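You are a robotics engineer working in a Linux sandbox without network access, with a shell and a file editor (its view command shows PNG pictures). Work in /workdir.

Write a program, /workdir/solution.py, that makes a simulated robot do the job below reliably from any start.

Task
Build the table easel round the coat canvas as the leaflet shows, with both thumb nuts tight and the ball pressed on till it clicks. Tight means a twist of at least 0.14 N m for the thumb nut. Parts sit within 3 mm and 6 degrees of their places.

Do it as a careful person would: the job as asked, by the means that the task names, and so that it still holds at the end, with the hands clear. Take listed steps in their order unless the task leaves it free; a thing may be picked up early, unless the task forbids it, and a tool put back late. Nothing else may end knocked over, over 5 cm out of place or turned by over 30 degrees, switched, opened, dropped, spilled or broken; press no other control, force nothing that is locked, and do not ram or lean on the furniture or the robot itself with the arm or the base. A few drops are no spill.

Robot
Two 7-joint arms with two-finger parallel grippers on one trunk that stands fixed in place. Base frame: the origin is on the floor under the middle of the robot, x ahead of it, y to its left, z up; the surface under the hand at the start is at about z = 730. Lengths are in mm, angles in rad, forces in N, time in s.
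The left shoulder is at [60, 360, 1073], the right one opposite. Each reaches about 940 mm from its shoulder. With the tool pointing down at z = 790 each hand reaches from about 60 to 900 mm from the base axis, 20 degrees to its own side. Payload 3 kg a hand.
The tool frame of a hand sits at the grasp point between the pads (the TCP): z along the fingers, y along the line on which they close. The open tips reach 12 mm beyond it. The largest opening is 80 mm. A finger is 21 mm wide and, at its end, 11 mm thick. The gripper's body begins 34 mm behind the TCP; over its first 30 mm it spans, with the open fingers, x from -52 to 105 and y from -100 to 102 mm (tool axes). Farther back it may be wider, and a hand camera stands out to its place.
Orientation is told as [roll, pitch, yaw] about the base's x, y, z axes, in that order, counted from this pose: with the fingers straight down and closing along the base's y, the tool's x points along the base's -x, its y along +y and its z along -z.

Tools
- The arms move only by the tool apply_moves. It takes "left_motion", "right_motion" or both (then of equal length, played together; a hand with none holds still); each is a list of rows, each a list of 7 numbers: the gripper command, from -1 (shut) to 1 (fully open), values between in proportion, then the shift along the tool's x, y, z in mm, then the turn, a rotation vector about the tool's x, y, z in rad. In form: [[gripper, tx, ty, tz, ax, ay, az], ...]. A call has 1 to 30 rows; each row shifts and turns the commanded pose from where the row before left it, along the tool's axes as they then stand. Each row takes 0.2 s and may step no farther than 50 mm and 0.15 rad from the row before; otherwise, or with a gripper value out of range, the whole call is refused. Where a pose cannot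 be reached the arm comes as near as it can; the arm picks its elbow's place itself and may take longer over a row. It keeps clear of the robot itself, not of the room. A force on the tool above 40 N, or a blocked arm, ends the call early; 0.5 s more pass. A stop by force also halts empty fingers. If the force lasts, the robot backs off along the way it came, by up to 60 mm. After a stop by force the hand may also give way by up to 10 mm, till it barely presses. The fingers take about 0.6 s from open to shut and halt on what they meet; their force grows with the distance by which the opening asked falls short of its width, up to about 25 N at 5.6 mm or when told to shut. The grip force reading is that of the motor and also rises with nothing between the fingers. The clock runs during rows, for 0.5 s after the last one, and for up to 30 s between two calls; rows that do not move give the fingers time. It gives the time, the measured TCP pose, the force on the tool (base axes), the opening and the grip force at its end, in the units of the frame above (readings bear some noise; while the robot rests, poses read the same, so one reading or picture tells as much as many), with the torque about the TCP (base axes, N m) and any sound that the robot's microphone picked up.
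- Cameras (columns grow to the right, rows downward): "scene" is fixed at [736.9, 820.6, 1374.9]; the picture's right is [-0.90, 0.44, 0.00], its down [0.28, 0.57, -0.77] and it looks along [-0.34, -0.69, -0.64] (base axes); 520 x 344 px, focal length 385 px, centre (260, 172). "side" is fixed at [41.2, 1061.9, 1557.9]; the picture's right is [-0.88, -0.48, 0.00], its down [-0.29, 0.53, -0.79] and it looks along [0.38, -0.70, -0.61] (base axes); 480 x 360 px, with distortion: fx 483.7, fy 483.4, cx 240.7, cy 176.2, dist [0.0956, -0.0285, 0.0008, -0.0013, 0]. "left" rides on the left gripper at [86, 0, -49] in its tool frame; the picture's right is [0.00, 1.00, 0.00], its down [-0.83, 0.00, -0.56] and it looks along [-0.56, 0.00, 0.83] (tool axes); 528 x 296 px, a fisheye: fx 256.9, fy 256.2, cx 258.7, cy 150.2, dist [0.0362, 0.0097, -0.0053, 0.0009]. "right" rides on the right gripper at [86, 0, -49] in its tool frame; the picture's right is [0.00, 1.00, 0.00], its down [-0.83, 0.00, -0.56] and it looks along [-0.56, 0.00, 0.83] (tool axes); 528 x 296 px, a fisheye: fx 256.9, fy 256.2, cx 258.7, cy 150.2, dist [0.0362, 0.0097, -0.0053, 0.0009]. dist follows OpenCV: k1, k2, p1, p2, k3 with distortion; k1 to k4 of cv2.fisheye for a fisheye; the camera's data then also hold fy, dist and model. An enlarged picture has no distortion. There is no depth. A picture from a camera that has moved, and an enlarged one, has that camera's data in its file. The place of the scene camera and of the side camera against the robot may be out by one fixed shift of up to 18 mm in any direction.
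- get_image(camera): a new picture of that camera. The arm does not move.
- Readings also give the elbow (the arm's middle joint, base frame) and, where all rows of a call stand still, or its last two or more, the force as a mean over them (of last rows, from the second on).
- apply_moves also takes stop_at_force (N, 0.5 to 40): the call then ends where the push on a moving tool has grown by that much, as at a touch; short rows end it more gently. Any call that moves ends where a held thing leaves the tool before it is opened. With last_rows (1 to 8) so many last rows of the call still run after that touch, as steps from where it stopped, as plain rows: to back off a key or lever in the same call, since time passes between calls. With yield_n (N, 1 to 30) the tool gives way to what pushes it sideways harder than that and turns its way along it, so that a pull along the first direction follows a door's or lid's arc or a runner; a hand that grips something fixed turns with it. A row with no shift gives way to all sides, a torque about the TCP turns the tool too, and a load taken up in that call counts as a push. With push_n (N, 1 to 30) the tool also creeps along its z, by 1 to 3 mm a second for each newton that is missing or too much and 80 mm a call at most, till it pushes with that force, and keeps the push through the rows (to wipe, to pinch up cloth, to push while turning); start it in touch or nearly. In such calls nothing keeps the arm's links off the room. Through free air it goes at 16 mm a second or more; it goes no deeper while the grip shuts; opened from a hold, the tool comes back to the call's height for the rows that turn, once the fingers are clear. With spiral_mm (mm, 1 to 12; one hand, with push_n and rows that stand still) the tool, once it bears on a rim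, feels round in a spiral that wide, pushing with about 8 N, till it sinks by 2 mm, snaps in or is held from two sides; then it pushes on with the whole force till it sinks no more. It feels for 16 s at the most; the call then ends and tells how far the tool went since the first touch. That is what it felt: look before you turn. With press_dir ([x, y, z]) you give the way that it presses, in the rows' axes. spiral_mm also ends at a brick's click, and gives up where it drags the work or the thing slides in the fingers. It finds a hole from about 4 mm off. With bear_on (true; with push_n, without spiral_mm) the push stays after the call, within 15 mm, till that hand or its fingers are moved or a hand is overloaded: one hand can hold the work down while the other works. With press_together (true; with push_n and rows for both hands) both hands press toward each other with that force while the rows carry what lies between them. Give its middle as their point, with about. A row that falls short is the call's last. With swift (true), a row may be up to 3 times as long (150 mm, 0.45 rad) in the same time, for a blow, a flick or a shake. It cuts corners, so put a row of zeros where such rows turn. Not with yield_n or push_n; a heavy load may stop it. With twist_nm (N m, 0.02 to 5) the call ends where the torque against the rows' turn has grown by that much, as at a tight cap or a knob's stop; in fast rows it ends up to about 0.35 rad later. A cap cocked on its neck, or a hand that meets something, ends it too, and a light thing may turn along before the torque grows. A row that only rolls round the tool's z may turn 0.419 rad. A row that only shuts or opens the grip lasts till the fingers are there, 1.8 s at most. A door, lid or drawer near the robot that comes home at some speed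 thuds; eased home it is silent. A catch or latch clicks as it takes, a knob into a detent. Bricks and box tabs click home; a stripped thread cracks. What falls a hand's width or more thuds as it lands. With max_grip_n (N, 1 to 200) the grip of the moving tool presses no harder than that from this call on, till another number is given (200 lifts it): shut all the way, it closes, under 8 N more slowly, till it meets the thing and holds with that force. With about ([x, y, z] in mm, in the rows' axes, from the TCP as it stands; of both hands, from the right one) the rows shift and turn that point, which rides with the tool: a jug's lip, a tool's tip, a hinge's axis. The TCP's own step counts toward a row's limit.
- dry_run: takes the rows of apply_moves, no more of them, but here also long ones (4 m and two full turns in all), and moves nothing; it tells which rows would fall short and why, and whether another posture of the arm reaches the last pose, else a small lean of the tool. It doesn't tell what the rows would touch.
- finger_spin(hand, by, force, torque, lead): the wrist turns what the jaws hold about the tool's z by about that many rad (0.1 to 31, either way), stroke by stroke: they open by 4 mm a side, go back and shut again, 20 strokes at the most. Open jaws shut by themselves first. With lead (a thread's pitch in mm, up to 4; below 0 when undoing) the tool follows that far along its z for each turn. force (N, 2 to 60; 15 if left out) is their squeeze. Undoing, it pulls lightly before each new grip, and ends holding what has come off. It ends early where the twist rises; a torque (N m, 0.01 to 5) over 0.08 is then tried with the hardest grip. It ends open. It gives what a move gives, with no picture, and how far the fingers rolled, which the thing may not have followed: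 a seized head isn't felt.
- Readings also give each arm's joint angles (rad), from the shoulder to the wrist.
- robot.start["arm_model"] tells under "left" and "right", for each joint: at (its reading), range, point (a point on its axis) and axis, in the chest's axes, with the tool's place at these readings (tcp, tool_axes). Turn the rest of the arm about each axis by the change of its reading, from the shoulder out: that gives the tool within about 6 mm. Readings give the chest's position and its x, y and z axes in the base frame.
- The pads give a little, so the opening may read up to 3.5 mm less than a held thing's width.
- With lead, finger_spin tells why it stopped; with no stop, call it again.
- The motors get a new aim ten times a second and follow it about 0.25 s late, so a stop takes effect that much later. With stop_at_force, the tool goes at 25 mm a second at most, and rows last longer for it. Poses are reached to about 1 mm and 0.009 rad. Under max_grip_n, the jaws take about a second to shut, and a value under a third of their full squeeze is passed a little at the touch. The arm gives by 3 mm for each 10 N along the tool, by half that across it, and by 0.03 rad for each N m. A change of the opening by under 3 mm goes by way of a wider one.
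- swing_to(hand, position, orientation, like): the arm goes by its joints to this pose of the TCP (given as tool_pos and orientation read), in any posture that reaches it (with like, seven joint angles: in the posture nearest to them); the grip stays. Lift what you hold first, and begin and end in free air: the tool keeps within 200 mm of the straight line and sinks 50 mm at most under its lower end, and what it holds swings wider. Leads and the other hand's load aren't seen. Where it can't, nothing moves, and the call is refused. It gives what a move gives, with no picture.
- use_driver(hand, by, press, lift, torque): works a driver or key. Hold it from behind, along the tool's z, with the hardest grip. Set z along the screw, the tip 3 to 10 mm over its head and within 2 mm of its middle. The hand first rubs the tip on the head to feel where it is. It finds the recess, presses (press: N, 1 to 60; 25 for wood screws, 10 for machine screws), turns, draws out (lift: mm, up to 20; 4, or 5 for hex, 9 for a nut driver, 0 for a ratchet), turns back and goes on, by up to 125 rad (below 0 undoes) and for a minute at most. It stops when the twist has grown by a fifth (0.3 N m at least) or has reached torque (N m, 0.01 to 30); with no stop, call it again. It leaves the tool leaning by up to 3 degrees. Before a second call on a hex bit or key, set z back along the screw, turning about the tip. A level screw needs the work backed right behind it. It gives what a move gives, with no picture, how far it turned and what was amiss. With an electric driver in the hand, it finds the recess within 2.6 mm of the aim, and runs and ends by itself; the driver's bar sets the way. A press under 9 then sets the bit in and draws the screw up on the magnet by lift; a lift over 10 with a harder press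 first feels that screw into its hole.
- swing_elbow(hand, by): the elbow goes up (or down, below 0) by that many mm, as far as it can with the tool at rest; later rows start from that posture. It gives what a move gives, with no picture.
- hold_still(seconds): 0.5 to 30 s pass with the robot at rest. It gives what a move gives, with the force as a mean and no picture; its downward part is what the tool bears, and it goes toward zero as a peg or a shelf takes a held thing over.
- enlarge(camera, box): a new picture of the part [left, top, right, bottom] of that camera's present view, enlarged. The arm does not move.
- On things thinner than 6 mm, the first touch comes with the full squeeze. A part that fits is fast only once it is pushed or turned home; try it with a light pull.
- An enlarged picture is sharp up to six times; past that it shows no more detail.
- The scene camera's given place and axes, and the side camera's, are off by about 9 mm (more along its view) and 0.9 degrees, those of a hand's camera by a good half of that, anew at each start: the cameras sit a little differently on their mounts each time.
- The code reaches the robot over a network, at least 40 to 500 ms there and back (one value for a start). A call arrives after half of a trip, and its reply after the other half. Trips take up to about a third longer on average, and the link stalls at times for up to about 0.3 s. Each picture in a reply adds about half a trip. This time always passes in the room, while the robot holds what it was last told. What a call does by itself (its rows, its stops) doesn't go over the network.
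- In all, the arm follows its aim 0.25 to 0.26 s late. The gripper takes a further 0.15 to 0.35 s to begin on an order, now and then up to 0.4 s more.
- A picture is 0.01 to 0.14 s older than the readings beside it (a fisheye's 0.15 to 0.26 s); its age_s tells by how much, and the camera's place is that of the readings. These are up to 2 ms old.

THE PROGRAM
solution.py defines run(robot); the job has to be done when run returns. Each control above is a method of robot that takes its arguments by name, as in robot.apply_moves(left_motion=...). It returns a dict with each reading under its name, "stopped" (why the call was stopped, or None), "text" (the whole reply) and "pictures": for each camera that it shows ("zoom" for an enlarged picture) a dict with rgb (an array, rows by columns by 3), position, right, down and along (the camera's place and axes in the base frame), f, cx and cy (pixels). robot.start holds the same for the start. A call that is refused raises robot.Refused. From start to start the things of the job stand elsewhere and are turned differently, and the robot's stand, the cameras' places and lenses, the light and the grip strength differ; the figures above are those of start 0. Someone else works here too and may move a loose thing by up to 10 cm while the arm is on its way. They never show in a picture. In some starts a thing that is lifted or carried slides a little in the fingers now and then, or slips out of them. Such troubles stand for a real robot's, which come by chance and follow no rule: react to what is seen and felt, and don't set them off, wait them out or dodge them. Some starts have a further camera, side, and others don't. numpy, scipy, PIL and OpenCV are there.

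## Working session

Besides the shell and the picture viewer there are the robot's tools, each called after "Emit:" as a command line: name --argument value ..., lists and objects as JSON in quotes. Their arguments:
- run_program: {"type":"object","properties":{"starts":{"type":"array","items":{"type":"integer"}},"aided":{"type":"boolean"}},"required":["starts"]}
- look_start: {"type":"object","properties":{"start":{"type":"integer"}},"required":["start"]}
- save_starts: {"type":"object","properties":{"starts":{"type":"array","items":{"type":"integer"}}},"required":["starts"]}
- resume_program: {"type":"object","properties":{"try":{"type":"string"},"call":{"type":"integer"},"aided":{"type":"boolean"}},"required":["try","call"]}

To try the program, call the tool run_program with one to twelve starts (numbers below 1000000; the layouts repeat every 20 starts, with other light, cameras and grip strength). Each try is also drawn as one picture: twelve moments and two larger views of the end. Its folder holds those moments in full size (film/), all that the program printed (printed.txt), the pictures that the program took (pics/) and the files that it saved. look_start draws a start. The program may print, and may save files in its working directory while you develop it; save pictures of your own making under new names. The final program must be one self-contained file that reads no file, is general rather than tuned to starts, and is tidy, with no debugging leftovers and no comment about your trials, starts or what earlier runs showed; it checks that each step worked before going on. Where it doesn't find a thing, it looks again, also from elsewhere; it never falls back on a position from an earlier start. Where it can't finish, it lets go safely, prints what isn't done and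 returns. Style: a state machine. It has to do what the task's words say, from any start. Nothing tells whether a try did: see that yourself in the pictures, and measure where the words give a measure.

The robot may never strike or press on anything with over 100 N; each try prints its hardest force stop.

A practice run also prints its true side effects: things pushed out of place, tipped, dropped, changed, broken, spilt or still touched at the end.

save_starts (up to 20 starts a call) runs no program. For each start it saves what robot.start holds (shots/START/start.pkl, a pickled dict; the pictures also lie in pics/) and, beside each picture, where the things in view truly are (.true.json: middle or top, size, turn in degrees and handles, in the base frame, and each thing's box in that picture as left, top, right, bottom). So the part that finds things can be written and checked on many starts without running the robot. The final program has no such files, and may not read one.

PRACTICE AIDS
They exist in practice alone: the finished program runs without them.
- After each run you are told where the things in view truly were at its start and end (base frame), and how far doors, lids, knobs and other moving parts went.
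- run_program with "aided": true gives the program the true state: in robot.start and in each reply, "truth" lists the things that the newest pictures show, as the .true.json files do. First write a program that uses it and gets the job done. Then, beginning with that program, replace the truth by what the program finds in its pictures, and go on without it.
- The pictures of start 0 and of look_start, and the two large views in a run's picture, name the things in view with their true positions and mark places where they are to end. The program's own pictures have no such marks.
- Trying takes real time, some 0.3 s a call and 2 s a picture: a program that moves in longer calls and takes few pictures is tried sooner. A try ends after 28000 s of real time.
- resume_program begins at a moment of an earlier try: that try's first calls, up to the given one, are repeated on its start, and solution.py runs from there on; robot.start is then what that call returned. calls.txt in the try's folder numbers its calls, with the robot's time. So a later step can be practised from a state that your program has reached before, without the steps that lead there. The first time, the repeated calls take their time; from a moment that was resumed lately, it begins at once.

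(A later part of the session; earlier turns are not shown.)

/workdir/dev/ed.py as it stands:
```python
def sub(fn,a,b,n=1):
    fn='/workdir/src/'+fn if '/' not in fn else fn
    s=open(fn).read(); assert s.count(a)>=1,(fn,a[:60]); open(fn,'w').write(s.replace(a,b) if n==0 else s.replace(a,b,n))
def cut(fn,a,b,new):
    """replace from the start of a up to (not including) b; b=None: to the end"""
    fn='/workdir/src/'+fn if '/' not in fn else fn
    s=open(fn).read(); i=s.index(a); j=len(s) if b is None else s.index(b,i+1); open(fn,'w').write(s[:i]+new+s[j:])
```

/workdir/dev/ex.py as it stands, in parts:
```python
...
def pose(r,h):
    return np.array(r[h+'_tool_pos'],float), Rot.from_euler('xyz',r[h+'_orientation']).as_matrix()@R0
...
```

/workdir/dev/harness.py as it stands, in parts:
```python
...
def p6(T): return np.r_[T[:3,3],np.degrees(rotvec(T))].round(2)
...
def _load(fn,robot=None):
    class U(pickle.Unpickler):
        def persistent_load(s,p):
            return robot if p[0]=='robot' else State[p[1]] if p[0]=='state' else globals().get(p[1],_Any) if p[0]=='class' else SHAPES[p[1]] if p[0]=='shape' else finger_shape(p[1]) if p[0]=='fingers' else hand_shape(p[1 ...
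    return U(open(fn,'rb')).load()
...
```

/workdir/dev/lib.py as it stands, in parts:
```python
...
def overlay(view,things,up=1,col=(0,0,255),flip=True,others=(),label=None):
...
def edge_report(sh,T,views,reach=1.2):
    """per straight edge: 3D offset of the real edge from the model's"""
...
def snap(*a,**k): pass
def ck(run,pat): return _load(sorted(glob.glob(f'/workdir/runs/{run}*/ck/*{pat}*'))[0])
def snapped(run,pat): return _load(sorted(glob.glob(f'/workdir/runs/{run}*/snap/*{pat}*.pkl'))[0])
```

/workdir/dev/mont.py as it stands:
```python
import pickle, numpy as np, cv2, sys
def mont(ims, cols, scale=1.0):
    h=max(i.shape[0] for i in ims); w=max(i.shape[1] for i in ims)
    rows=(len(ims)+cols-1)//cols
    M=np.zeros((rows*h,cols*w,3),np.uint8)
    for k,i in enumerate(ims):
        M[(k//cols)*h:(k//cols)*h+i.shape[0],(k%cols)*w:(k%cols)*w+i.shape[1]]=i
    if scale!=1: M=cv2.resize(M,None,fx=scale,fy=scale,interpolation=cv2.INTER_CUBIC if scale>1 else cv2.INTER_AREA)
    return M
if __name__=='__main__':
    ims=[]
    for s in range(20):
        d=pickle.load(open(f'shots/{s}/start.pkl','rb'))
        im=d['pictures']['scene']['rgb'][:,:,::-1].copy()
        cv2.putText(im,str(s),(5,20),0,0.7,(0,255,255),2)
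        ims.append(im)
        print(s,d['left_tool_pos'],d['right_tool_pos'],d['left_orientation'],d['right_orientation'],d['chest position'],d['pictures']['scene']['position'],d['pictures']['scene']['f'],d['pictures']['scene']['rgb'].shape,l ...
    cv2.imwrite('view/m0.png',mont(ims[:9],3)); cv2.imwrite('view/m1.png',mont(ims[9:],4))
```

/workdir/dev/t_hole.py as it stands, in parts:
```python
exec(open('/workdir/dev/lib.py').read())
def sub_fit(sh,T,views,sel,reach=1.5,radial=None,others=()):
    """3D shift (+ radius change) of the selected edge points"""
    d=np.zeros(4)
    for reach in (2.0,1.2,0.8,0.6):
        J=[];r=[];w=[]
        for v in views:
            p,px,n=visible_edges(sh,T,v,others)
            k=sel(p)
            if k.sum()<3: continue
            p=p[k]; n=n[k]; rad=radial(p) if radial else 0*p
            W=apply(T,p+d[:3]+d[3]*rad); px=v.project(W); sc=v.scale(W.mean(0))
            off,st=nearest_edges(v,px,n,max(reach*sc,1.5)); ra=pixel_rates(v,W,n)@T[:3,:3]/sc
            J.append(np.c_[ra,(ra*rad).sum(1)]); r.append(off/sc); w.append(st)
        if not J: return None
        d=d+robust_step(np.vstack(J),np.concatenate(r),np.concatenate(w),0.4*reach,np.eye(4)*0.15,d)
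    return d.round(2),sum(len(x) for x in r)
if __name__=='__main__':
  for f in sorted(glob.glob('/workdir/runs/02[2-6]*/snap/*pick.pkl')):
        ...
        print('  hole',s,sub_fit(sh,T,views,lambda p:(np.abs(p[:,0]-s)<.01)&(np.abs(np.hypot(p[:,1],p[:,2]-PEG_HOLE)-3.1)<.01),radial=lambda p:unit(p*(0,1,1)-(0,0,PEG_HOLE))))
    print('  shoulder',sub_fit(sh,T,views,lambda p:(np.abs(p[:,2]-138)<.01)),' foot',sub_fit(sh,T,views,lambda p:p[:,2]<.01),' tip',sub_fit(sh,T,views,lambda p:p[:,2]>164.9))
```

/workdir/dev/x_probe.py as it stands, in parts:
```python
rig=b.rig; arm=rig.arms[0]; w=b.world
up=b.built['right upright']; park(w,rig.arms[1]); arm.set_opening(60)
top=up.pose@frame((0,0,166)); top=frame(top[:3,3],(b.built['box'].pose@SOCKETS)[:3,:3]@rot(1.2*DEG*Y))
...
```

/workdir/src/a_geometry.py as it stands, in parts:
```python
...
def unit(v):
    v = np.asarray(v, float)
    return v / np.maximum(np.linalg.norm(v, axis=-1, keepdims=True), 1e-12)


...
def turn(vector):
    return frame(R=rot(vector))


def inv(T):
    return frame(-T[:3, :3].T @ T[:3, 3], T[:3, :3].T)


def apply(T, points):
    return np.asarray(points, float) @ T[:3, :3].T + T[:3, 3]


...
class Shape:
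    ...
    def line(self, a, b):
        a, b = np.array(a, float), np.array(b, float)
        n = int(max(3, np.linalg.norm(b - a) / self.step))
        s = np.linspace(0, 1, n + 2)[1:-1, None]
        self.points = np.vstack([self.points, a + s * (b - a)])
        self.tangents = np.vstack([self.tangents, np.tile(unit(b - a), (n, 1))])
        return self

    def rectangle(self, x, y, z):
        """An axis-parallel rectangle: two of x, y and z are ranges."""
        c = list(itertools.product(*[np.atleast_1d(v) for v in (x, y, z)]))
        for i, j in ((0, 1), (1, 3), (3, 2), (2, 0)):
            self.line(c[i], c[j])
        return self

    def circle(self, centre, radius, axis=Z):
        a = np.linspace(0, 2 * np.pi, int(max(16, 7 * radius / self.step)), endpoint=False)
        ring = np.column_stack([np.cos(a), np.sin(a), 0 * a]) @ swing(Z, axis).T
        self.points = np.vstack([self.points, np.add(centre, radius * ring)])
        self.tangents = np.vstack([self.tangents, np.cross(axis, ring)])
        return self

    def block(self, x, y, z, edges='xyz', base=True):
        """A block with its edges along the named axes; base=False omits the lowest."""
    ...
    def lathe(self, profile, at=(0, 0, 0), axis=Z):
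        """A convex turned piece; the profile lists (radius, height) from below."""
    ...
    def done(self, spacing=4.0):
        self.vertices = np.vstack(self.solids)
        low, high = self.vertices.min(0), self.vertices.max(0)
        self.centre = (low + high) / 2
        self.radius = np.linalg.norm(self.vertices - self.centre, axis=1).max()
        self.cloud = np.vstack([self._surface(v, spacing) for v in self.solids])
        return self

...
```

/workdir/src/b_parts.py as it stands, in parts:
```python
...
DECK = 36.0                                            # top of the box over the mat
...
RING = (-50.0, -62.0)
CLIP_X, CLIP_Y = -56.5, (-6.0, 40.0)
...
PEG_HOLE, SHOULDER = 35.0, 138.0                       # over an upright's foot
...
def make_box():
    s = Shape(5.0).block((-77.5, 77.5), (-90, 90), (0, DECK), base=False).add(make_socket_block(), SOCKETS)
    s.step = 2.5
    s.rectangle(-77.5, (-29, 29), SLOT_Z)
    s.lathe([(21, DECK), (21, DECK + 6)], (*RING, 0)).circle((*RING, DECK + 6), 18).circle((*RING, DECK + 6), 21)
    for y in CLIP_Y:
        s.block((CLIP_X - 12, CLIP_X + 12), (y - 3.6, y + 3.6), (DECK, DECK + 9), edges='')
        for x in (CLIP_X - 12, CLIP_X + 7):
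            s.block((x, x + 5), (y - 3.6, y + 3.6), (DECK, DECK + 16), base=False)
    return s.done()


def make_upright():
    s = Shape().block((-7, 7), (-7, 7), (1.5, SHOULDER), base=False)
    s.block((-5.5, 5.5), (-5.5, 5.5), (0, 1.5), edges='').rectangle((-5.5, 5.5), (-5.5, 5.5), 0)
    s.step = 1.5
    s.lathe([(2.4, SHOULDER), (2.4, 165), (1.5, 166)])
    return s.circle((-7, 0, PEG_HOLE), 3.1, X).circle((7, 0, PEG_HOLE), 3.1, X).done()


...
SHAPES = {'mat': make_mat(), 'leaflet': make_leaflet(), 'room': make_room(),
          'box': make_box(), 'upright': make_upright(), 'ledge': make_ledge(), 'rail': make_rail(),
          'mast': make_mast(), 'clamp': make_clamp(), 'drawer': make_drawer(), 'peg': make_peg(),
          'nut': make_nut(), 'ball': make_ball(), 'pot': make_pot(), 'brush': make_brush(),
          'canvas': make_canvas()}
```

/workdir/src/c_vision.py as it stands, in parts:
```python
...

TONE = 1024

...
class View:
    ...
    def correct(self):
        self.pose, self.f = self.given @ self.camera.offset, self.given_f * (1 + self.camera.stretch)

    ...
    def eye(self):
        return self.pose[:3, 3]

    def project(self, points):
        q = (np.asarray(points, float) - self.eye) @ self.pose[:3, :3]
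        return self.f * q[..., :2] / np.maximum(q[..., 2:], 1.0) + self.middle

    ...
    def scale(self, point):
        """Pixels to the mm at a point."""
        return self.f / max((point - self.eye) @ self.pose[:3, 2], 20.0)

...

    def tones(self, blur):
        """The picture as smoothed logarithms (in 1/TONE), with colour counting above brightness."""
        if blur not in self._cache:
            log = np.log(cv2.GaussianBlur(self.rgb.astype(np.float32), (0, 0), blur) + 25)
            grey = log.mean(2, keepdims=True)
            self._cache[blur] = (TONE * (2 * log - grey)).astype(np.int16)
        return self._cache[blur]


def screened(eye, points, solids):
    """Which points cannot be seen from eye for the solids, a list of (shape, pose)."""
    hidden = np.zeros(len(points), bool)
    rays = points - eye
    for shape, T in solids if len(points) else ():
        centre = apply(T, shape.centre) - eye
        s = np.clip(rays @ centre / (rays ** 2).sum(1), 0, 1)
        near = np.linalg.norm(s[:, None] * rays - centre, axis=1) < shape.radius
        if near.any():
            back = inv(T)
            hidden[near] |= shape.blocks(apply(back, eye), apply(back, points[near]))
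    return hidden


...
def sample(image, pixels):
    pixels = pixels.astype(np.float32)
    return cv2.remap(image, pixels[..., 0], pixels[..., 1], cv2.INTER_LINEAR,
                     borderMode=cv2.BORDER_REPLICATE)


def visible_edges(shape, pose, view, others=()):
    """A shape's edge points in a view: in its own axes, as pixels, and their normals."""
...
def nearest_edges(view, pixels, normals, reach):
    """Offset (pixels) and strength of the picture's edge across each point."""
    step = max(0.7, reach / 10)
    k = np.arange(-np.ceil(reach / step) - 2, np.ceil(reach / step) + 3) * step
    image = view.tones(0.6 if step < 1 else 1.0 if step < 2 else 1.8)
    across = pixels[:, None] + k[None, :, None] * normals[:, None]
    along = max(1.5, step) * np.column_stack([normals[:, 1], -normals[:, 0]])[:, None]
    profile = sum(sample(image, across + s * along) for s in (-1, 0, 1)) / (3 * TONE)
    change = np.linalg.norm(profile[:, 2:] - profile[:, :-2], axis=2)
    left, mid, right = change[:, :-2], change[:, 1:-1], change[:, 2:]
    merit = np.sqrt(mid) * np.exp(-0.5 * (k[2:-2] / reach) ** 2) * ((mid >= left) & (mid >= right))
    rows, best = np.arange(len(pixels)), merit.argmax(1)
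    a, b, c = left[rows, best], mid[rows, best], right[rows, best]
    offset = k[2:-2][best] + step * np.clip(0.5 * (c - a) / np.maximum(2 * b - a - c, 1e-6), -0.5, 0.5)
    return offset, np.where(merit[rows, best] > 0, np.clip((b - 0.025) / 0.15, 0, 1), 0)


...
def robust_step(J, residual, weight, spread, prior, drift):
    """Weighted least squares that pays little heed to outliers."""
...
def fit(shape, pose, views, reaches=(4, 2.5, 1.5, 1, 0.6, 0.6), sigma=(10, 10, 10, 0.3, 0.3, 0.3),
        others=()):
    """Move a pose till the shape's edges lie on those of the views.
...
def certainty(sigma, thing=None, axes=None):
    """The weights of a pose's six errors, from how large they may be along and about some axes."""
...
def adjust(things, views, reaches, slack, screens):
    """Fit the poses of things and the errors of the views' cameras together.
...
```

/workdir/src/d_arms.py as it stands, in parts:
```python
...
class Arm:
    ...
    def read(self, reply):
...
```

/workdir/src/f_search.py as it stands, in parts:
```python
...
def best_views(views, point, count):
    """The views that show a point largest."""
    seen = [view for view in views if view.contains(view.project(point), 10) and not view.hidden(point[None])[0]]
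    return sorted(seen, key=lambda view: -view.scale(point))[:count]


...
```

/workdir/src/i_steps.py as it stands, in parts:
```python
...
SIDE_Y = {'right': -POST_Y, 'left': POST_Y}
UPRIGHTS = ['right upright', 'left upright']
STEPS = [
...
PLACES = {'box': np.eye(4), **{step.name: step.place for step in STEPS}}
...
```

```bash
cd /workdir && cat > dev/t_cal.py <<'E'
exec(open('/workdir/dev/t_hole.py').read().split("if __name__")[0])
def all_views(run,lo=0,hi=9999,tags=('ALIGN','CONFIRM','VERIFY','nut')):
    out=[]
    cks=sorted(glob.glob(f'/workdir/runs/{run}*/ck/*'))
    for f in sorted(glob.glob(f'/workdir/runs/{run}*/snap/*.pkl')):
        n=int(os.path.basename(f)[:4])
        if lo<=n<=hi and any(t in f for t in tags):
            views,th=_load(f); b=_load([c for c in cks if int(os.path.basename(c)[:4])>=n][0])
            for v in views:
                v.side=0 if len(v.screens[0][0].solids)==8 else 1; v.n=n
                v.others=[(t.shape,t.pose) for t in b.world.things if t.kind not in('mat','room','box','leaflet')]
            out+=views
    return out
if __name__=='__main__':
    run=sys.argv[1]; b=ck(run,'right_upright_FIND'); box=b.built['box']; print(p6(box.pose),p6(b.world.mat.pose))
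    views=all_views(run,0,int(sys.argv[2]))
    cams=[a.camera for a in b.rig.arms]
    for v in views: v.camera=cams[v.side]; v.correct(); v.screens=v.screens+v.others
    def rep():
        R=[]
        for v in views:
            p,px,n=visible_edges(box.shape,box.pose,v)
            if len(p)<120: continue
            sc=v.scale(box.centre); d=np.zeros(2)
            for reach in (2,1.2,0.7):
                off,st=nearest_edges(v,px+d*sc,n,max(1.5,reach*sc)); d+=robust_step(n,off/sc,st,0.4*reach,np.eye(2)*.1,np.zeros(2))
            R.append((v.n,v.side,sc,*d,np.sqrt(np.average(np.minimum((off/sc)**2,1),weights=st))))
        R=np.array(R); print('rms shift',np.sqrt((R[:,3:5]**2).mean(0)),'within',R[:,5].mean()); return R
    print([ (p6(c.offset),round(c.stretch,4)) for c in cams]); R0=rep()
    adjust({box:certainty((20,20,20,1e-5,1e-5,.1))},views,(2,1.5,1,1,.7,.7),(6,.012,.002),[])
    print([ (p6(c.offset),round(c.stretch,4)) for c in cams]); print(p6(box.pose)); R=rep(); print(np.c_[R0[:,:5],R[:,3:]][:40])
    edge_report(box.shape,box.pose,views,1.0)
E
python3 dev/t_cal.py 026_start0 600; python3 dev/t_cal.py 026_start4 210
```

```text
[587.97 179.83 738.84  -0.    -0.     0.12] [540.2  179.37 737.52  -0.     0.     0.08]
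[(array([-1.67,  3.2 , -1.26, -0.1 , -0.19,  0.03]), np.float64(-0.0009)), (array([ 1.41, -0.78,  0.09,  0.2 , -0.48,  0.23]), np.float64(-0.0008))]
rms shift [0.59 0.66] within 0.45238350086098444
[(array([-0.7 ,  2.92, -1.2 , -0.19, -0.2 ,  0.12]), np.float64(-0.0006)), (array([ 0.49, -0.89,  2.08,  0.15, -0.34,  0.23]), np.float64(-0.0069))]
[588.49 179.9  738.34  -0.     0.     0.08]
rms shift [0.4  0.48] within 0.4538664957752091
[[218.     0.     1.56   0.07   0.22   0.14   0.26   0.51]
 [218.     1.     1.21   0.5   -1.37   0.29  -0.43   0.47]
 [218.     1.     1.82  -0.65  -0.44  -0.08   0.     0.45]
 [227.     0.     1.8    0.19   0.31   0.32   0.3    0.48]
 [227.     1.     2.22  -0.82  -0.43  -0.27  -0.01   0.41]
 [233.     0.     1.45  -0.08   0.05   0.19   0.02   0.56]
 [233.     1.     2.22  -0.78  -0.5   -0.23  -0.09   0.39]
 [262.     0.     2.73  -1.2   -0.42  -0.79   0.08   0.46]
 [262.     1.     1.7   -0.3   -0.3   -0.14  -0.04   0.35]
 [262.     1.     1.52   0.36  -1.23   0.6   -0.41   0.39]
 [271.     0.     2.54  -0.74  -0.65  -0.02  -0.24   0.47]
 [271.     1.     2.01   0.53  -1.19   0.75  -0.36   0.41]
 [277.     0.     1.92  -1.23  -0.58  -0.68  -0.12   0.54]
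 [277.     1.     2.01   0.58  -1.18   0.77  -0.35   0.37]
 [309.     0.     1.29  -0.12  -0.33   0.21  -0.04   0.5 ]
 [318.     0.     1.49  -0.44  -0.3   -0.15  -0.06   0.5 ]
 [324.     0.     1.25  -0.4   -0.47  -0.07  -0.17   0.53]
 [354.     1.     1.79  -0.11  -0.28   0.26   0.09   0.49]
 [360.     1.     2.05  -0.43  -0.26  -0.02   0.07   0.42]
 [365.     1.     2.    -0.3   -0.41   0.1   -0.11   0.45]
 [370.     1.     1.98  -0.48  -0.24  -0.1    0.25   0.51]
 [375.     1.     1.97  -0.43  -0.28  -0.04   0.07   0.45]
 [380.     1.     1.96  -0.34  -0.48  -0.01   0.12   0.5 ]
 [385.     1.     1.98  -0.34  -0.55  -0.13   0.22   0.44]
 [391.     1.     2.49  -0.41  -0.63   0.01   0.04   0.37]
 [422.     0.     1.97   0.31  -0.35   0.91  -0.54   0.39]
 [428.     0.     2.27   0.19  -0.57  -0.14  -0.32   0.35]
 [433.     0.     2.29  -0.88   0.61   0.38   1.32   0.43]
 [438.     0.     2.26  -0.65   0.77   0.74   1.82   0.44]
 [443.     0.     2.02  -0.84  -0.47  -0.35   0.47   0.54]
 [449.     0.     2.59  -1.02  -0.72  -0.47   0.13   0.44]
 [480.     1.     1.42  -0.34  -1.35   0.14  -0.82   0.51]]
(* -2.4+0.5 52-0.2) (* -9.6-0.5 52-0.4) (* -90-0.1 36-0.2) (* 36.4-0.7 52-0.4) (* 43.6+0.6 52-0.2) (* 90+0.0 36-0.3) (-29+0.6 * 42+0.4) (-32-0.4 * 42+0.4) (-44.5+0.2 * 52+0.5) (-44.5-1.1 -2.4+0.3 *) (-44.5-0.5 -9.6+0.4 *) (-44.5-0.4 36.4+0.1 *) (-44.5-0.9 43.6+0.2 *) (-49.5+0.4 * 52+0.1) (-49.5+0.0 -2.4+0.3 *) (-49.5+0.2 -9.6-0.4 *) (-49.5-0.7 36.4-0.2 *) (-49.5-0.0 43.6+0.4 *) (-63.5-0.3 * 52+0.6) (-63.5-0.1 -2.4+0.5 *) (-63.5+0.0 -9.6+0.1 *) (-63.5+0.4 36.4-0.1 *) (-63.5+0.3 43.6+0.4 *) (-68+1.1 * 42+0.2) (-68.5-0.1 * 52+0.6) (-68.5-0.3 -2.4+0.3 *) (-68.5-0.1 -9.6-0.2 *) (-68.5-0.2 36.4+0.2 *) (-68.5-0.5 43.6+0.1 *) (-71+0.1 * 42+0.4) (-77.5+0.1 * 36+0.1) (-77.5+0.1 -90+0.4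 *) (-77.5+0.5 90-0.3 *) (13.5+0.1 * 62.5-0.2) (22.1+0.0 * 61.3+0.7) (36.5-0.0 * 59.3-0.0) (45.1+0.1 * 58.1-0.1) (77.5-0.1 * 36-0.1) (77.5+0.1 -90+0.6 *) (77.5-0.3 90-0.2 *)
[687.56  79.73 738.64  -0.     0.     0.05] [639.56  79.33 737.85  -0.     0.     0.04]
[(array([-0.6 , -7.6 ,  1.97,  0.02,  0.01, -0.11]), np.float64(0.0005)), (array([ 1.8 , -0.1 ,  1.53,  0.16, -0.38, -0.19]), np.float64(-0.0013))]
rms shift [0.63 0.73] within 0.421908072081472
[(array([ 0.08, -7.67,  2.86,  0.29,  0.03,  0.21]), np.float64(-0.0009)), (array([ 1.41,  0.29,  2.39,  0.3 , -0.35, -0.18]), np.float64(-0.0015))]
[687.49  79.8  737.91  -0.     0.    -0.13]
rms shift [0.29 0.09] within 0.419923930243335
[[ 88.     1.     1.3    0.25  -0.14  -0.19  -0.04   0.5 ]
 [ 88.     1.     1.58  -0.1   -0.36  -0.23  -0.02   0.38]
 [ 97.     1.     2.06   0.05  -0.45  -0.18  -0.01   0.42]
 [103.     0.     2.     0.05   1.26   0.25  -0.11   0.39]
 [103.     1.     2.06   0.08  -0.22  -0.13   0.07   0.37]
 [135.     0.     1.81   0.     1.42  -0.14  -0.08   0.43]
 [135.     1.     1.68   0.18  -0.4   -0.08  -0.21   0.3 ]
 [135.     1.     1.51   0.63  -0.27   0.24  -0.18   0.42]
 [144.     0.     2.01   0.08   1.34   0.15   0.07   0.39]
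 [144.     1.     2.01   0.74  -0.24   0.28  -0.12   0.42]
 [150.     0.     1.58  -0.16   1.27   0.26  -0.08   0.5 ]
 [150.     1.     2.03   0.64  -0.13   0.27  -0.04   0.4 ]
 [166.     0.     1.49  -1.51   0.76  -0.19  -0.08   0.45]
 [166.     1.     1.36   0.3    0.46  -0.1    0.06   0.55]
 [177.     0.     1.48  -1.28   0.85   0.08   0.11   0.46]
 [177.     1.     1.37   0.26   0.44  -0.12   0.02   0.55]
 [207.     0.     2.58  -1.23   0.83  -0.88   0.04   0.43]
 [207.     1.     3.73   0.19   0.14  -0.14   0.1    0.31]
 [207.     1.     3.94   0.64   0.27   0.48   0.03   0.3 ]]
(* -2.4+0.5 52-0.3) (* -9.6-0.4 52-0.5) (* -90-0.2 36-0.3) (* 36.4-0.2 52-0.3) (* 43.6+0.4 52+0.1) (* 90+0.2 36-0.3) (-29+0.6 * 42+0.5) (-32-0.3 * 42+0.5) (-44.5-0.1 * 52+0.1) (-44.5-0.3 -2.4-0.3 *) (-44.5-0.1 -9.6+0.3 *) (-44.5-0.4 36.4+0.0 *) (-44.5-0.5 43.6-0.1 *) (-49.5+0.7 * 52-0.1) (-49.5-0.4 -2.4-0.1 *) (-49.5-0.1 -9.6-0.2 *) (-49.5-0.3 36.4-0.2 *) (-49.5-0.1 43.6+0.3 *) (-63.5-0.6 * 52+0.2) (-63.5+0.3 -2.4+0.0 *) (-63.5+0.1 -9.6-0.0 *) (-63.5+0.3 36.4-0.1 *) (-63.5-0.2 43.6-0.3 *) (-68+0.6 * 42-0.1) (-68.5-0.2 * 52+0.1) (-68.5+0.5 -2.4+0.7 *) (-68.5-0.0 -9.6-0.2 *) (-68.5+0.2 36.4-0.3 *) (-68.5+0.6 43.6+0.8 *) (-71+0.1 * 42+0.6) (-77.5+0.0 * 31+0.0) (-77.5+0.0 * 36-0.2) (-77.5+0.5 90-0.3 *) (13.5+0.1 * 62.5-0.3) (22.1+0.2 * 61.3+0.5) (36.5-0.0 * 59.3-0.1) (45.1+0.1 * 58.1+0.1) (77.5-0.2 * 36+0.1) (77.5-0.4 -90+0.2 *) (77.5-0.6 90-0.2 *)
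```

```bash
cd /workdir && cp -r src /tmp/src_026 && cat > /tmp/e.py <<'E'
exec(open('/workdir/dev/ed.py').read())
cut('c_vision.py','    def tones(self, blur):','def screened','''    def tones(self, blur):
        """The picture smoothed, in steps of 1/TONE."""
        if blur not in self._cache:
            self._cache[blur] = cv2.GaussianBlur(TONE * self.rgb.astype(np.int16), (0, 0), blur)
        return self._cache[blur]


''')
sub('c_vision.py','TONE = 1024','TONE = 64')
sub('c_vision.py','''    profile = sum(sample(image, across + s * along) for s in (-1, 0, 1)) / (3 * TONE)
    change = np.linalg.norm(profile[:, 2:] - profile[:, :-2], axis=2)
''','''    profile = sum(sample(image, across + s * along).astype(np.float32) for s in (-1, 0, 1)) / (3 * TONE) + 25
    change = (profile[:, 2:] - profile[:, :-2]) / cv2.blur(profile, (9, 1), borderType=cv2.BORDER_REPLICATE)[:, 1:-1]
    change = np.linalg.norm(2 * change - change.mean(2, keepdims=True), axis=2)     # colour counts above brightness
''')
E
python3 /tmp/e.py; sed -i 's/(6,.012,.002),\[\])/(6,.012,1e-6),[])/; s/print(np.c_\[R0.*$/pass/; s/^    for v in views: v.camera=cams/    for c in cams: c.stretch=0\n    for v in views: v._cache={}; v.camera=cams/' dev/t_cal.py;  python3 dev/t_cal.py 026_start0 425; python3 dev/t_cal.py 026_start4 210
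```

```text
[587.97 179.83 738.84  -0.    -0.     0.12] [540.2  179.37 737.52  -0.     0.     0.08]
[(array([-1.67,  3.2 , -1.26, -0.1 , -0.19,  0.03]), 0), (array([ 1.41, -0.78,  0.09,  0.2 , -0.48,  0.23]), 0)]
rms shift [0.59 0.6 ] within 0.4415765132898013
[(array([-0.34,  2.76, -1.36, -0.27, -0.24,  0.23]), np.float64(-0.0)), (array([-0.05, -0.83,  0.15,  0.2 , -0.27,  0.29]), np.float64(-0.0))]
[588.72 179.78 738.19  -0.     0.     0.03]
rms shift [0.36 0.21] within 0.4386159954082177
(* -2.4+0.4 52-0.2) (* -9.6-0.5 52-0.4) (* -90-0.0 36-0.3) (* 36.4-0.6 52-0.3) (* 43.6+0.7 52-0.2) (* 90-0.0 36-0.4) (-29+0.5 * 42+0.4) (-32-0.4 * 42+0.5) (-44.5+0.2 * 52+0.5) (-44.5-1.0 -2.4+0.3 *) (-44.5-0.5 -9.6+0.3 *) (-44.5+0.1 36.4-0.0 *) (-44.5-0.8 43.6+0.4 *) (-49.5+0.3 * 52-0.1) (-49.5-0.1 -2.4+0.1 *) (-49.5+0.3 -9.6-0.3 *) (-49.5-0.8 36.4-0.2 *) (-49.5-0.2 43.6+0.8 *) (-63.5-0.3 * 52+0.6) (-63.5+0.0 -2.4+0.4 *) (-63.5+0.1 -9.6+0.0 *) (-63.5+0.4 36.4-0.1 *) (-63.5+0.2 43.6+0.6 *) (-68+1.0 * 42+0.3) (-68.5-0.0 * 52+0.5) (-68.5-0.4 -2.4+0.4 *) (-68.5-0.2 -9.6-0.1 *) (-68.5-0.3 36.4+0.2 *) (-68.5-0.0 43.6+0.9 *) (-71+0.1 * 42+0.5) (-77.5+0.1 * 36+0.1) (-77.5+0.1 -90+0.4 *) (-77.5+0.4 90-0.1 *) (13.5+0.1 * 62.5-0.2) (22.1-0.0 * 61.3+0.5) (36.5+0.0 * 59.3-0.1) (45.1+0.1 * 58.1-0.1) (77.5-0.1 * 36-0.0) (77.5+0.1 -90+0.7 *) (77.5-0.8 90+0.1 *)
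[687.56  79.73 738.64  -0.     0.     0.05] [639.56  79.33 737.85  -0.     0.     0.04]
[(array([-0.6 , -7.6 ,  1.97,  0.02,  0.01, -0.11]), 0), (array([ 1.8 , -0.1 ,  1.53,  0.16, -0.38, -0.19]), 0)]
rms shift [0.63 0.75] within 0.39772177653872853
[(array([ 0.05, -7.66,  2.65,  0.3 ,  0.04,  0.22]), np.float64(-0.0)), (array([ 1.26,  0.18,  1.97,  0.3 , -0.33, -0.18]), np.float64(-0.0))]
[687.49  79.77 737.85  -0.     0.    -0.12]
rms shift [0.29 0.1 ] within 0.4006142683118946
(* -2.4+0.5 52-0.3) (* -9.6-0.3 52-0.4) (* -90-0.1 36-0.3) (* 36.4-0.2 52-0.3) (* 43.6+0.4 52+0.0) (* 90+0.1 36-0.2) (-29+0.5 * 42+0.6) (-32-0.2 * 42+0.5) (-44.5-0.2 * 52+0.1) (-44.5-0.2 -2.4-0.2 *) (-44.5-0.1 -9.6+0.3 *) (-44.5-0.3 36.4+0.0 *) (-44.5-0.5 43.6-0.1 *) (-49.5+0.7 * 52-0.1) (-49.5-0.3 -2.4-0.2 *) (-49.5-0.1 -9.6-0.1 *) (-49.5-0.3 36.4-0.2 *) (-49.5-0.1 43.6+0.2 *) (-63.5-0.8 * 52-0.0) (-63.5+0.3 -2.4+0.1 *) (-63.5+0.2 -9.6+0.0 *) (-63.5+0.2 36.4-0.1 *) (-63.5-0.2 43.6-0.3 *) (-68+0.5 * 42-0.1) (-68.5-0.2 * 52+0.1) (-68.5+0.4 -2.4+0.7 *) (-68.5-0.1 -9.6-0.2 *) (-68.5+0.1 36.4-0.2 *) (-68.5+0.5 43.6+0.7 *) (-71+0.2 * 42+0.6) (-77.5+0.0 * 31+0.0) (-77.5+0.1 * 36-0.2) (-77.5+0.5 90-0.3 *) (13.5+0.1 * 62.5-0.3) (22.1+0.1 * 61.3+0.5) (36.5+0.0 * 59.3-0.1) (45.1+0.0 * 58.1+0.1) (77.5-0.2 * 36+0.0) (77.5-0.4 -90+0.2 *) (77.5-0.6 90-0.3 *)
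```

```bash
cd /workdir && cat > /tmp/v.py <<'E'
exec(open('/workdir/dev/t_cal.py').read().split("if __name__")[0])
run='026_start4'; b=ck(run,'right_upright_FIND'); box=b.built['box']
views=all_views(run,0,210); cams=[a.camera for a in b.rig.arms]
for c in cams: c.stretch=0
for v in views: v._cache={}; v.camera=cams[v.side]; v.correct(); v.screens=v.screens+v.others
adjust({box:certainty((20,20,20,1e-5,1e-5,.1))},views,(2,1.5,1,1,.7,.7),(6,.012,1e-6),[])
ims=[]
for pt in ((-56,-6,45),(-50,-62,40),(29,50,55)):
    P=apply(box.pose,pt)
    for v in best_views(views,P,4):
        k=9/v.scale(P); im=overlay(v,[(box.shape,box.pose)],up=k,flip=False); c=(v.project(P)*k).astype(int)
        im=np.pad(im,((220,220),(220,220),(0,0)))[c[1]:c[1]+440,c[0]:c[0]+440]; ims.append(im[::-1,::-1])
cv2.imwrite('view/t.png',np.vstack([np.hstack(ims[i:i+4]) for i in (0,4,8)]))
E
python3 /tmp/v.py
```

```text
Traceback (most recent call last):
  File "/tmp/v.py", line 1, in <module>
    exec(open('/workdir/dev/t_cal.py').read().split("if __name__")[0])
    ~~~~^^^^^^^^^^^^^^^^^^^^^^^^^^^^^^^^^^^^^^^^^^^^^^^^^^^^^^^^^^^^^^
  File "<string>", line 1
    exec(open('/workdir/dev/t_hole.py').read().split("
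                                                     ^
SyntaxError: unterminated string literal (detected at line 1)
```

View /workdir/view/t.png

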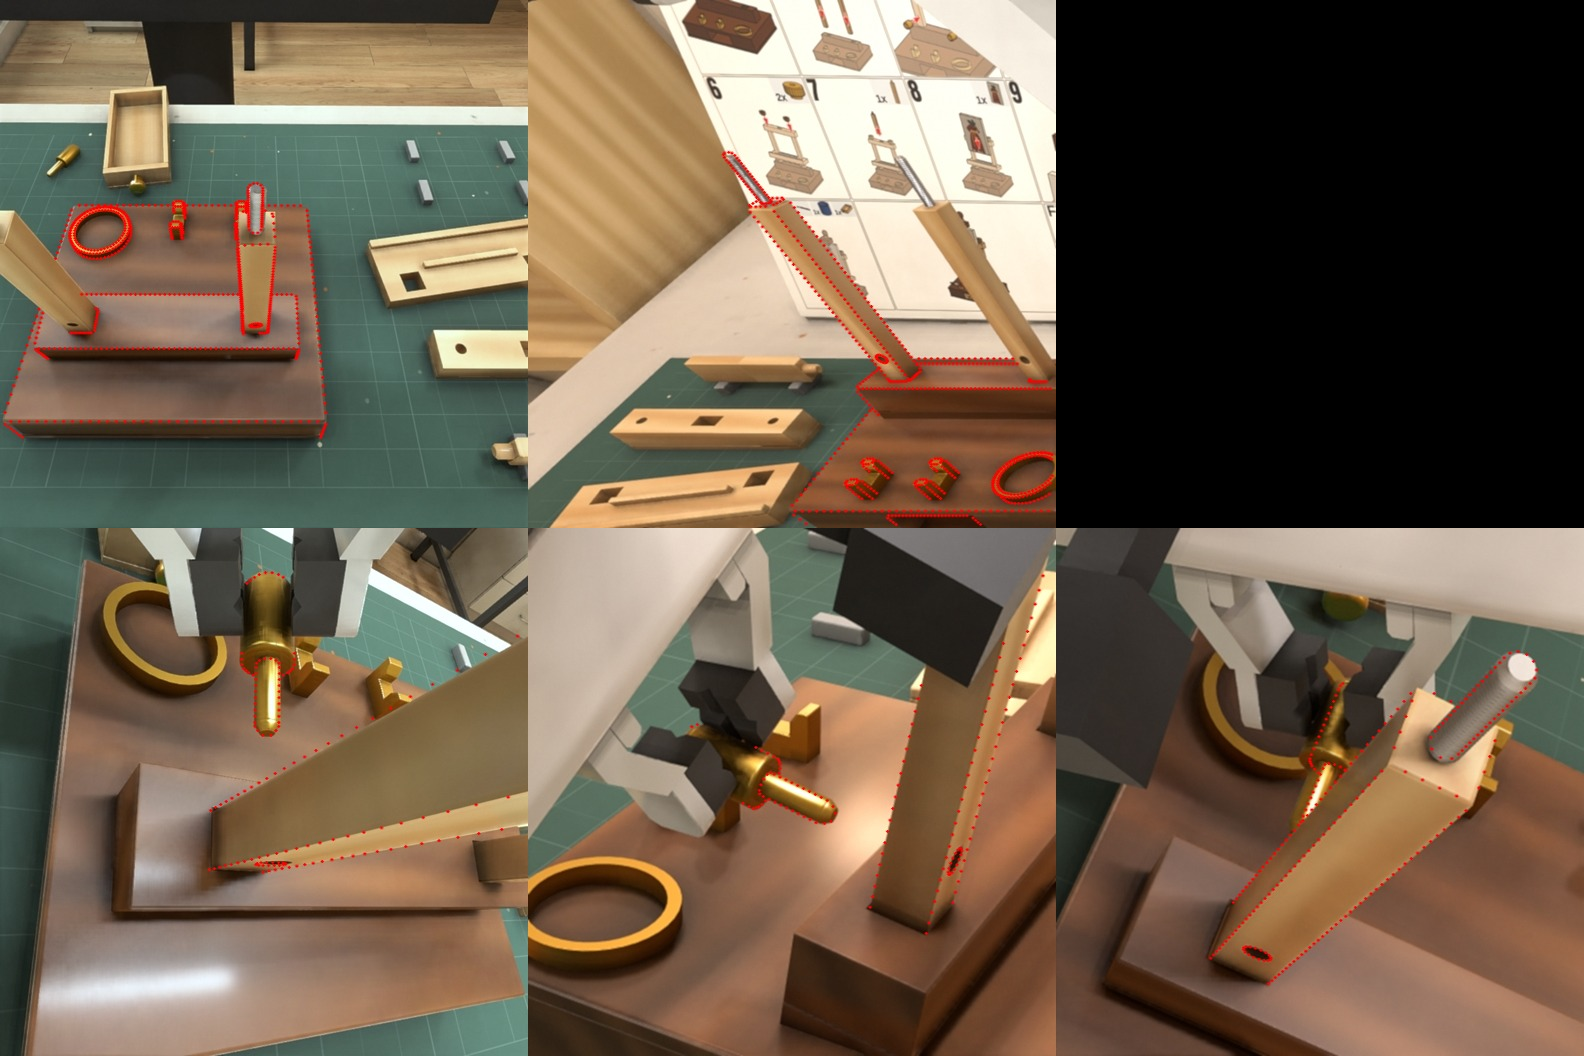

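```bash
cd /workdir && python3 - <<'E'
a=open('dev/t_hole.py').read(); b=open('dev/t_cal.py').read()
f1=a[a.index('def sub_fit'):a.index("if __name__=='__main__'")]
f2=b[b.index('def all_views'):b.index("if __name__=='__main__'")]
open('dev/lib.py','a').write(f1+f2+'''
def recal(run,hi,lo=0):
    b=ck(run,'right_upright_FIND'); box=b.built['box']; views=all_views(run,lo,hi); cams=[a.camera for a in b.rig.arms]
    for c in cams: c.stretch=0
    for v in views: v._cache={}; v.camera=cams[v.side]; v.correct(); v.hands=v.screens; v.screens=v.screens+v.others
    adjust({box:certainty((20,20,20,1e-5,1e-5,.1))},views,(2,1.5,1,1,.7,.7),(6,.012,1e-6),[])
    return box,views,cams
def crop(v,things,P,k=9,h=220,others=()):
    k=k/v.scale(P); im=overlay(v,things,up=k,flip=False,others=others); c=(v.project(P)*k).astype(int)
    return np.pad(im,((h,h),(h,h),(0,0)))[c[1]:c[1]+2*h,c[0]:c[0]+2*h][::-1,::-1]
''')
E
cat > /tmp/v.py <<'E'
exec(open('/workdir/dev/lib.py').read())
box,views,cams=recal('026_start4',210)
ims=[]
for pt in ((-56,-6,53),(-50,-62,43),(40,-68,61)):
    P=apply(box.pose,pt)
    ims.append(np.hstack([crop(v,[(box.shape,box.pose)],P,7,190) for v in (best_views(views,P,8)*2)[0:8:2]]))
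cv2.imwrite('view/t.png',np.vstack(ims))
E
python3 /tmp/v.py
```

```text
(no output)
```

View /workdir/view/t.png

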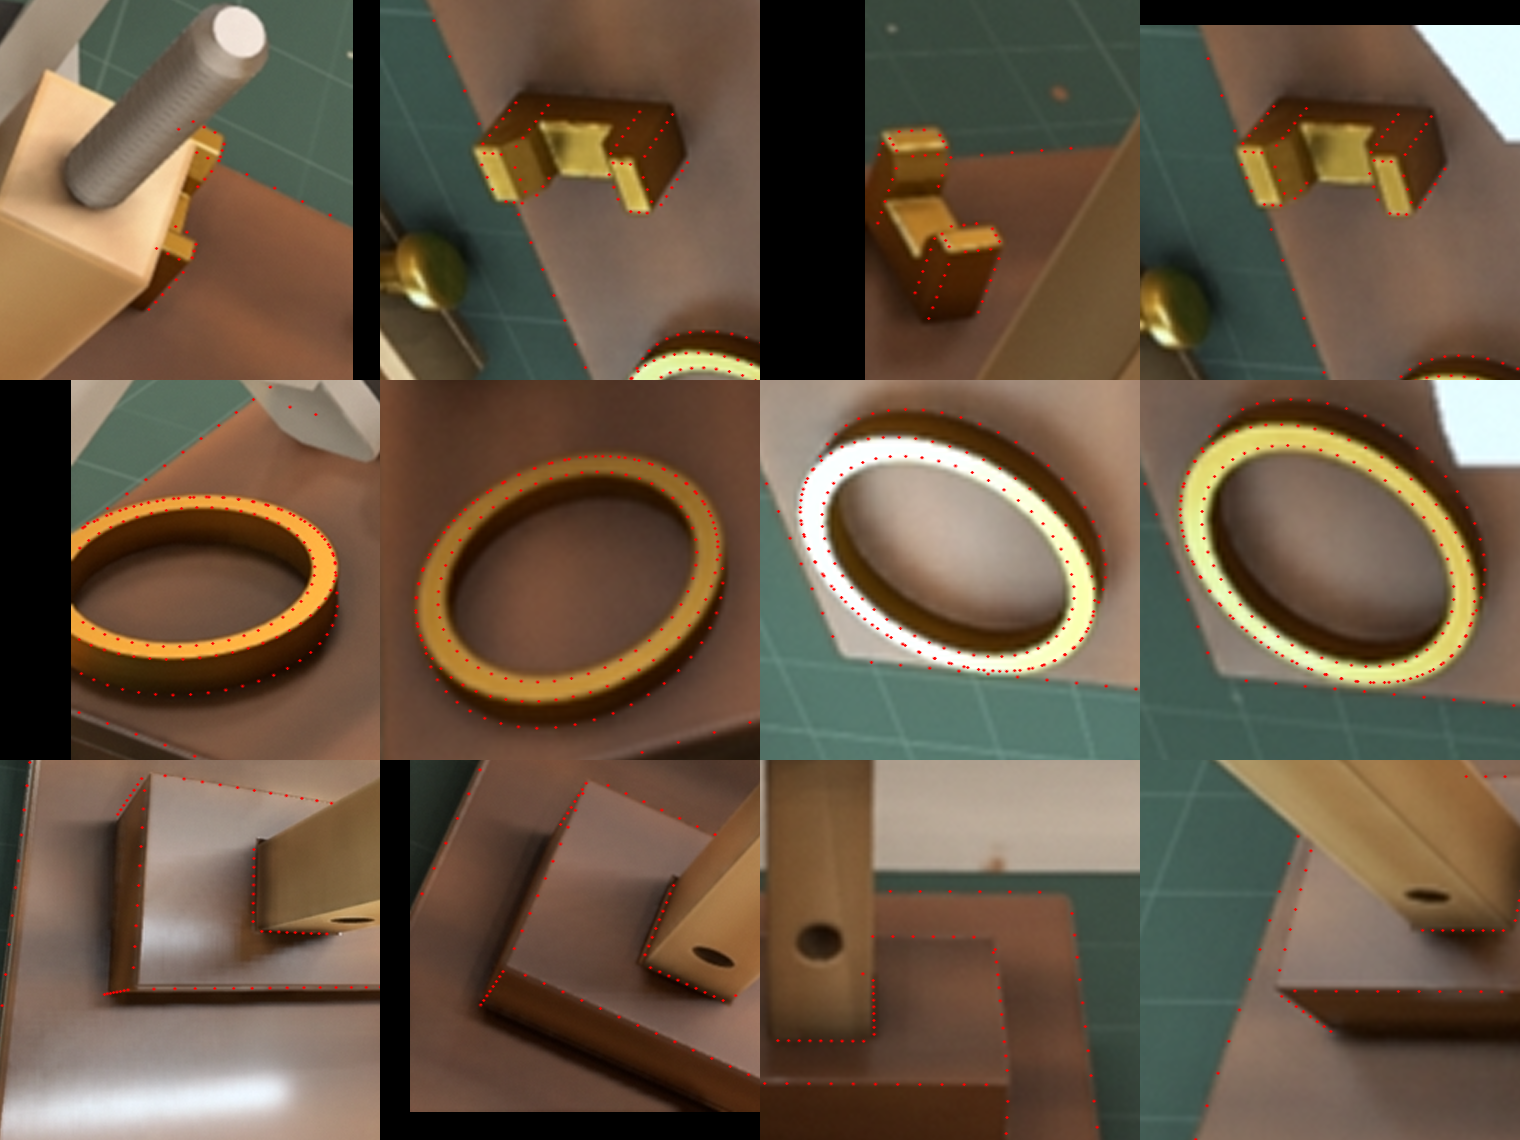

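```bash
cd /workdir && cat > /tmp/e.py <<'E'
exec(open('/workdir/dev/ed.py').read())
cut('b_parts.py','    s.lathe([(21, DECK)','def make_upright','''    s.lathe([(21.3, DECK), (21.3, DECK + 6.5)], (*RING, 0))
    s.circle((*RING, DECK + 6.5), 17.5).circle((*RING, DECK + 6.5), 21.3)
    for y, side in itertools.product(CLIP_Y, (-1, 1)):
        across, (middle, inner, lip, outer) = (y - 4, y + 4), CLIP_X + side * np.array([0, 6, 8.5, 11.8])
        s.block((middle, outer), across, (DECK, DECK + 7), edges='')
        s.block((inner, outer), across, (DECK, DECK + 13), edges='')
        s.block((lip, outer), across, (DECK, DECK + 16), edges='').rectangle((lip, outer), across, DECK + 16)
        for edge in across:
            s.line((outer, edge, DECK), (outer, edge, DECK + 16))
    return s.done()


''')
E
python3 /tmp/e.py; cat > /tmp/v.py <<'E'
exec(open('/workdir/dev/lib.py').read())
for run,hi in (('026_start4',210),('026_start0',425)):
    box,views,cams=recal(run,hi); print(p6(box.pose),[p6(c.offset) for c in cams])
    edge_report(box.shape,box.pose,views,1.0)
    for r in (17.5,21.3):
        print('ring',r,sub_fit(box.shape,box.pose,views,lambda p:(np.abs(p[:,2]-42.5)<.01)&(np.abs(np.hypot(*(p[:,:2]-RING).T)-r)<.01),radial=lambda p:unit((p-(*RING,0))*(1,1,0))))
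    sh=SHAPES['upright']
    for name,lo in (('right upright',0),('left upright',0)):
        ns=sorted({v.n for v in views}); n0=int(os.path.basename(sorted(glob.glob(f'runs/{run}/ck/*{name.replace(" ","_")}_VERIFY*'))[0])[:4])
        n1=310 if run=='026_start0' else 210
        vs=[copy.copy(v) for v in views if n0<v.n<=n1]
        for v in vs: v.screens=v.hands+[(box.shape,box.pose)]+[o for o in v.others if o[0] is not sh]
        N=box.pose@PLACES[name]; T=fit(sh,N@turn(0.025*Y),vs,(3,2,1.5,1,.7,.7),(1,1,1,.03,.03,.03))
        print(name,len(vs),p6(inv(N)@T))
        for s in (-7,7):
            print('  hole',s,sub_fit(sh,T,vs,lambda p:(np.abs(p[:,0]-s)<.01)&(np.abs(np.hypot(p[:,1],p[:,2]-PEG_HOLE)-3.1)<.01),radial=lambda p:unit(p*(0,1,1)-(0,0,PEG_HOLE))))
        print('  shoulder',sub_fit(sh,T,vs,lambda p:(np.abs(p[:,2]-138)<.01)),' tip',sub_fit(sh,T,vs,lambda p:p[:,2]>164.9),'stud',sub_fit(sh,T,vs,lambda p:(p[:,2]>139)&(p[:,2]<164),radial=lambda p:unit(p*(1,1,0))))
        edge_report(sh,T,vs,1.0)
E
python3 /tmp/v.py
```

```text
[687.52  79.71 737.54  -0.     0.    -0.07] [array([-0.11, -7.8 ,  2.79,  0.29,  0.09,  0.26]), array([ 1.4 ,  0.1 ,  1.81,  0.3 , -0.35, -0.18])]
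(* -10+0.0 52-0.2) (* -2+0.1 52+0.0) (* -90-0.2 36-0.1) (* 36+0.2 52-0.1) (* 44+0.3 52+0.1) (* 90+0.0 36-0.0) (-28.7+0.1 * 42.5+0.2) (-32.5+0.1 * 42.5+0.2) (-44.7-0.1 * 52+0.2) (-44.7-0.3 -10+0.3 *) (-44.7-0.1 -2-0.5 *) (-44.7-0.3 36+0.4 *) (-44.7-0.2 44-0.4 *) (-48-0.6 * 52+0.2) (-65+0.1 * 52+0.1) (-68.3-0.5 * 52+0.2) (-68.3+0.3 -10-0.1 *) (-68.3+0.2 -2+0.3 *) (-68.3+0.2 36-0.0 *) (-68.3+0.3 44+0.6 *) (-77.5+0.0 * 31+0.0) (-77.5-0.1 * 36-0.1) (-77.5+0.5 90-0.3 *) (13.5+0.1 * 62.5-0.2) (22.1+0.2 * 61.3+0.5) (36.5+0.0 * 59.3+0.0) (45.1+0.0 * 58.1+0.1) (77.5-0.1 * 36-0.0) (77.5-0.4 -90+0.2 *) (77.5-0.8 90-0.2 *)
ring 17.5 (array([ 0.24,  0.03, -0.02, -0.18]), 582)
ring 21.3 (array([ 0.18, -0.04,  0.05, -0.11]), 1045)
right upright 16 [-0.31 -0.19  0.86 -0.06  1.49  1.72]
  hole -7 (array([ 0.18,  0.18,  0.88, -0.39]), 90)
  hole 7 (array([-0.  ,  0.2 ,  0.33, -0.32]), 153)
  shoulder (array([-0.32, -0.09, -0.29,  0.  ]), 236)  tip (array([0.14, 0.16, 0.09, 0.  ]), 62) stud (array([ 0.61, -0.07,  0.02,  0.28]), 384)
(* -7-0.2 138-0.2) (* 7+0.0 138-0.4) (-7-0.2 * 138-0.3) (-7+0.2 -7-0.0 *) (-7+0.2 3.1-0.2 *) (-7-0.3 7-0.4 *) (7-0.2 * 138+0.0) (7-0.2 * 31.9+0.0) (7-0.0 * 38.1-0.1) (7-0.1 -3.1+0.4 *) (7-0.0 -7-0.1 *) (7+0.0 3.1-0.0 *) (7-0.1 7+0.1 *)
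left upright 9 [-0.07  0.01  0.67  0.06  1.37  2.62]
  hole -7 (array([-0.05,  0.11,  1.  , -0.45]), 35)
  hole 7 (array([ 0.09, -0.09,  0.62, -0.4 ]), 51)
  shoulder (array([-0.07,  0.46, -0.23,  0.  ]), 112)  tip (array([0.15, 0.45, 0.06, 0.  ]), 32) stud (array([ 0.6 , -0.04,  0.  ,  0.1 ]), 192)
(* -7-0.0 138-0.0) (* 7+0.5 138-0.4) (-7-0.4 * 138-0.5) (-7-0.0 -7-0.1 *) (-7-0.1 7-0.6 *) (7-0.0 * 138-0.0) (7-0.1 -7+0.0 *) (7+0.1 7+0.3 *)
[588.57 179.78 737.98  -0.     0.     0.09] [array([-0.28,  2.12, -1.46, -0.42, -0.3 ,  0.28]), array([-0.04, -0.5 ,  0.21,  0.26, -0.25,  0.33])]
(* -10-0.0 52-0.1) (* -2+0.3 52-0.1) (* -90-0.0 36+0.1) (* 36-0.1 52-0.0) (* 44+0.5 52-0.1) (* 90-0.2 36-0.0) (-28.7+0.1 * 42.5+0.1) (-32.5-0.1 * 42.5+0.2) (-44.7-0.0 * 52+0.1) (-44.7-0.9 -10+0.5 *) (-44.7-0.7 -2-0.1 *) (-44.7-0.4 36+0.4 *) (-44.7-0.5 44+0.0 *) (-48-0.1 * 52+0.6) (-65+0.2 * 52+0.0) (-68.3-0.5 * 52+0.3) (-68.3-0.1 -10+0.1 *) (-68.3-0.5 -2+0.0 *) (-68.3-0.3 36+0.6 *) (-68.3+0.1 44+0.8 *) (-77.5-0.1 * 36+0.2) (-77.5+0.1 -90+0.5 *) (-77.5+0.4 90-0.1 *) (13.5+0.1 * 62.5-0.1) (22.1+0.0 * 61.3+0.5) (36.5+0.0 * 59.3-0.1) (45.1+0.0 * 58.1-0.0) (77.5-0.0 * 36+0.1) (77.5+0.0 -90+0.7 *) (77.5-0.7 90-0.2 *)
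ring 17.5 (array([ 0.13,  0.03,  0.01, -0.24]), 858)
ring 21.3 (array([ 0.12,  0.06,  0.07, -0.1 ]), 1528)
right upright 12 [-0.59 -0.79  0.74 -0.2   0.78  0.61]
  hole -7 (array([ 0.1 ,  0.09,  0.97, -0.27]), 74)
  hole 7 (array([ 0.09,  0.29,  0.1 , -0.36]), 76)
  shoulder (array([-0.49, -0.27,  0.14,  0.  ]), 182)  tip (array([-0.47,  0.12,  0.28,  0.  ]), 62) stud (array([ 0.16,  0.05, -0.02,  0.08]), 350)
(* -7-0.2 138-0.1) (* 7+0.3 138-0.3) (-7-0.4 * 138+0.1) (-7-0.1 -7-0.2 *) (-7-0.5 7-0.3 *) (7-0.5 * 138+0.2) (7-0.2 -7+0.0 *) (7+0.1 7+0.1 *)
left upright 5 [-0.27  0.42  0.41  0.07  1.33 -0.24]
  hole -7 (array([ 0.01, -0.01,  0.01, -0.04]), 17)
  hole 7 (array([-0.26,  0.69, -0.46, -0.29]), 28)
  shoulder (array([-0.03,  0.02, -0.09,  0.  ]), 48)  tip (array([0.17, 0.15, 0.29, 0.  ]), 16) stud (array([0.24, 0.13, 0.01, 0.25]), 94)
(* -7-0.2 138-0.2) (* 7+0.1 138+0.0) (-7+0.0 * 138-0.1) (-7-0.1 -7-0.3 *) (-7+0.1 7-0.0 *) (7+0.2 * 138+0.3) (7+0.0 -7+0.3 *) (7-0.2 7+1.2 *)
```

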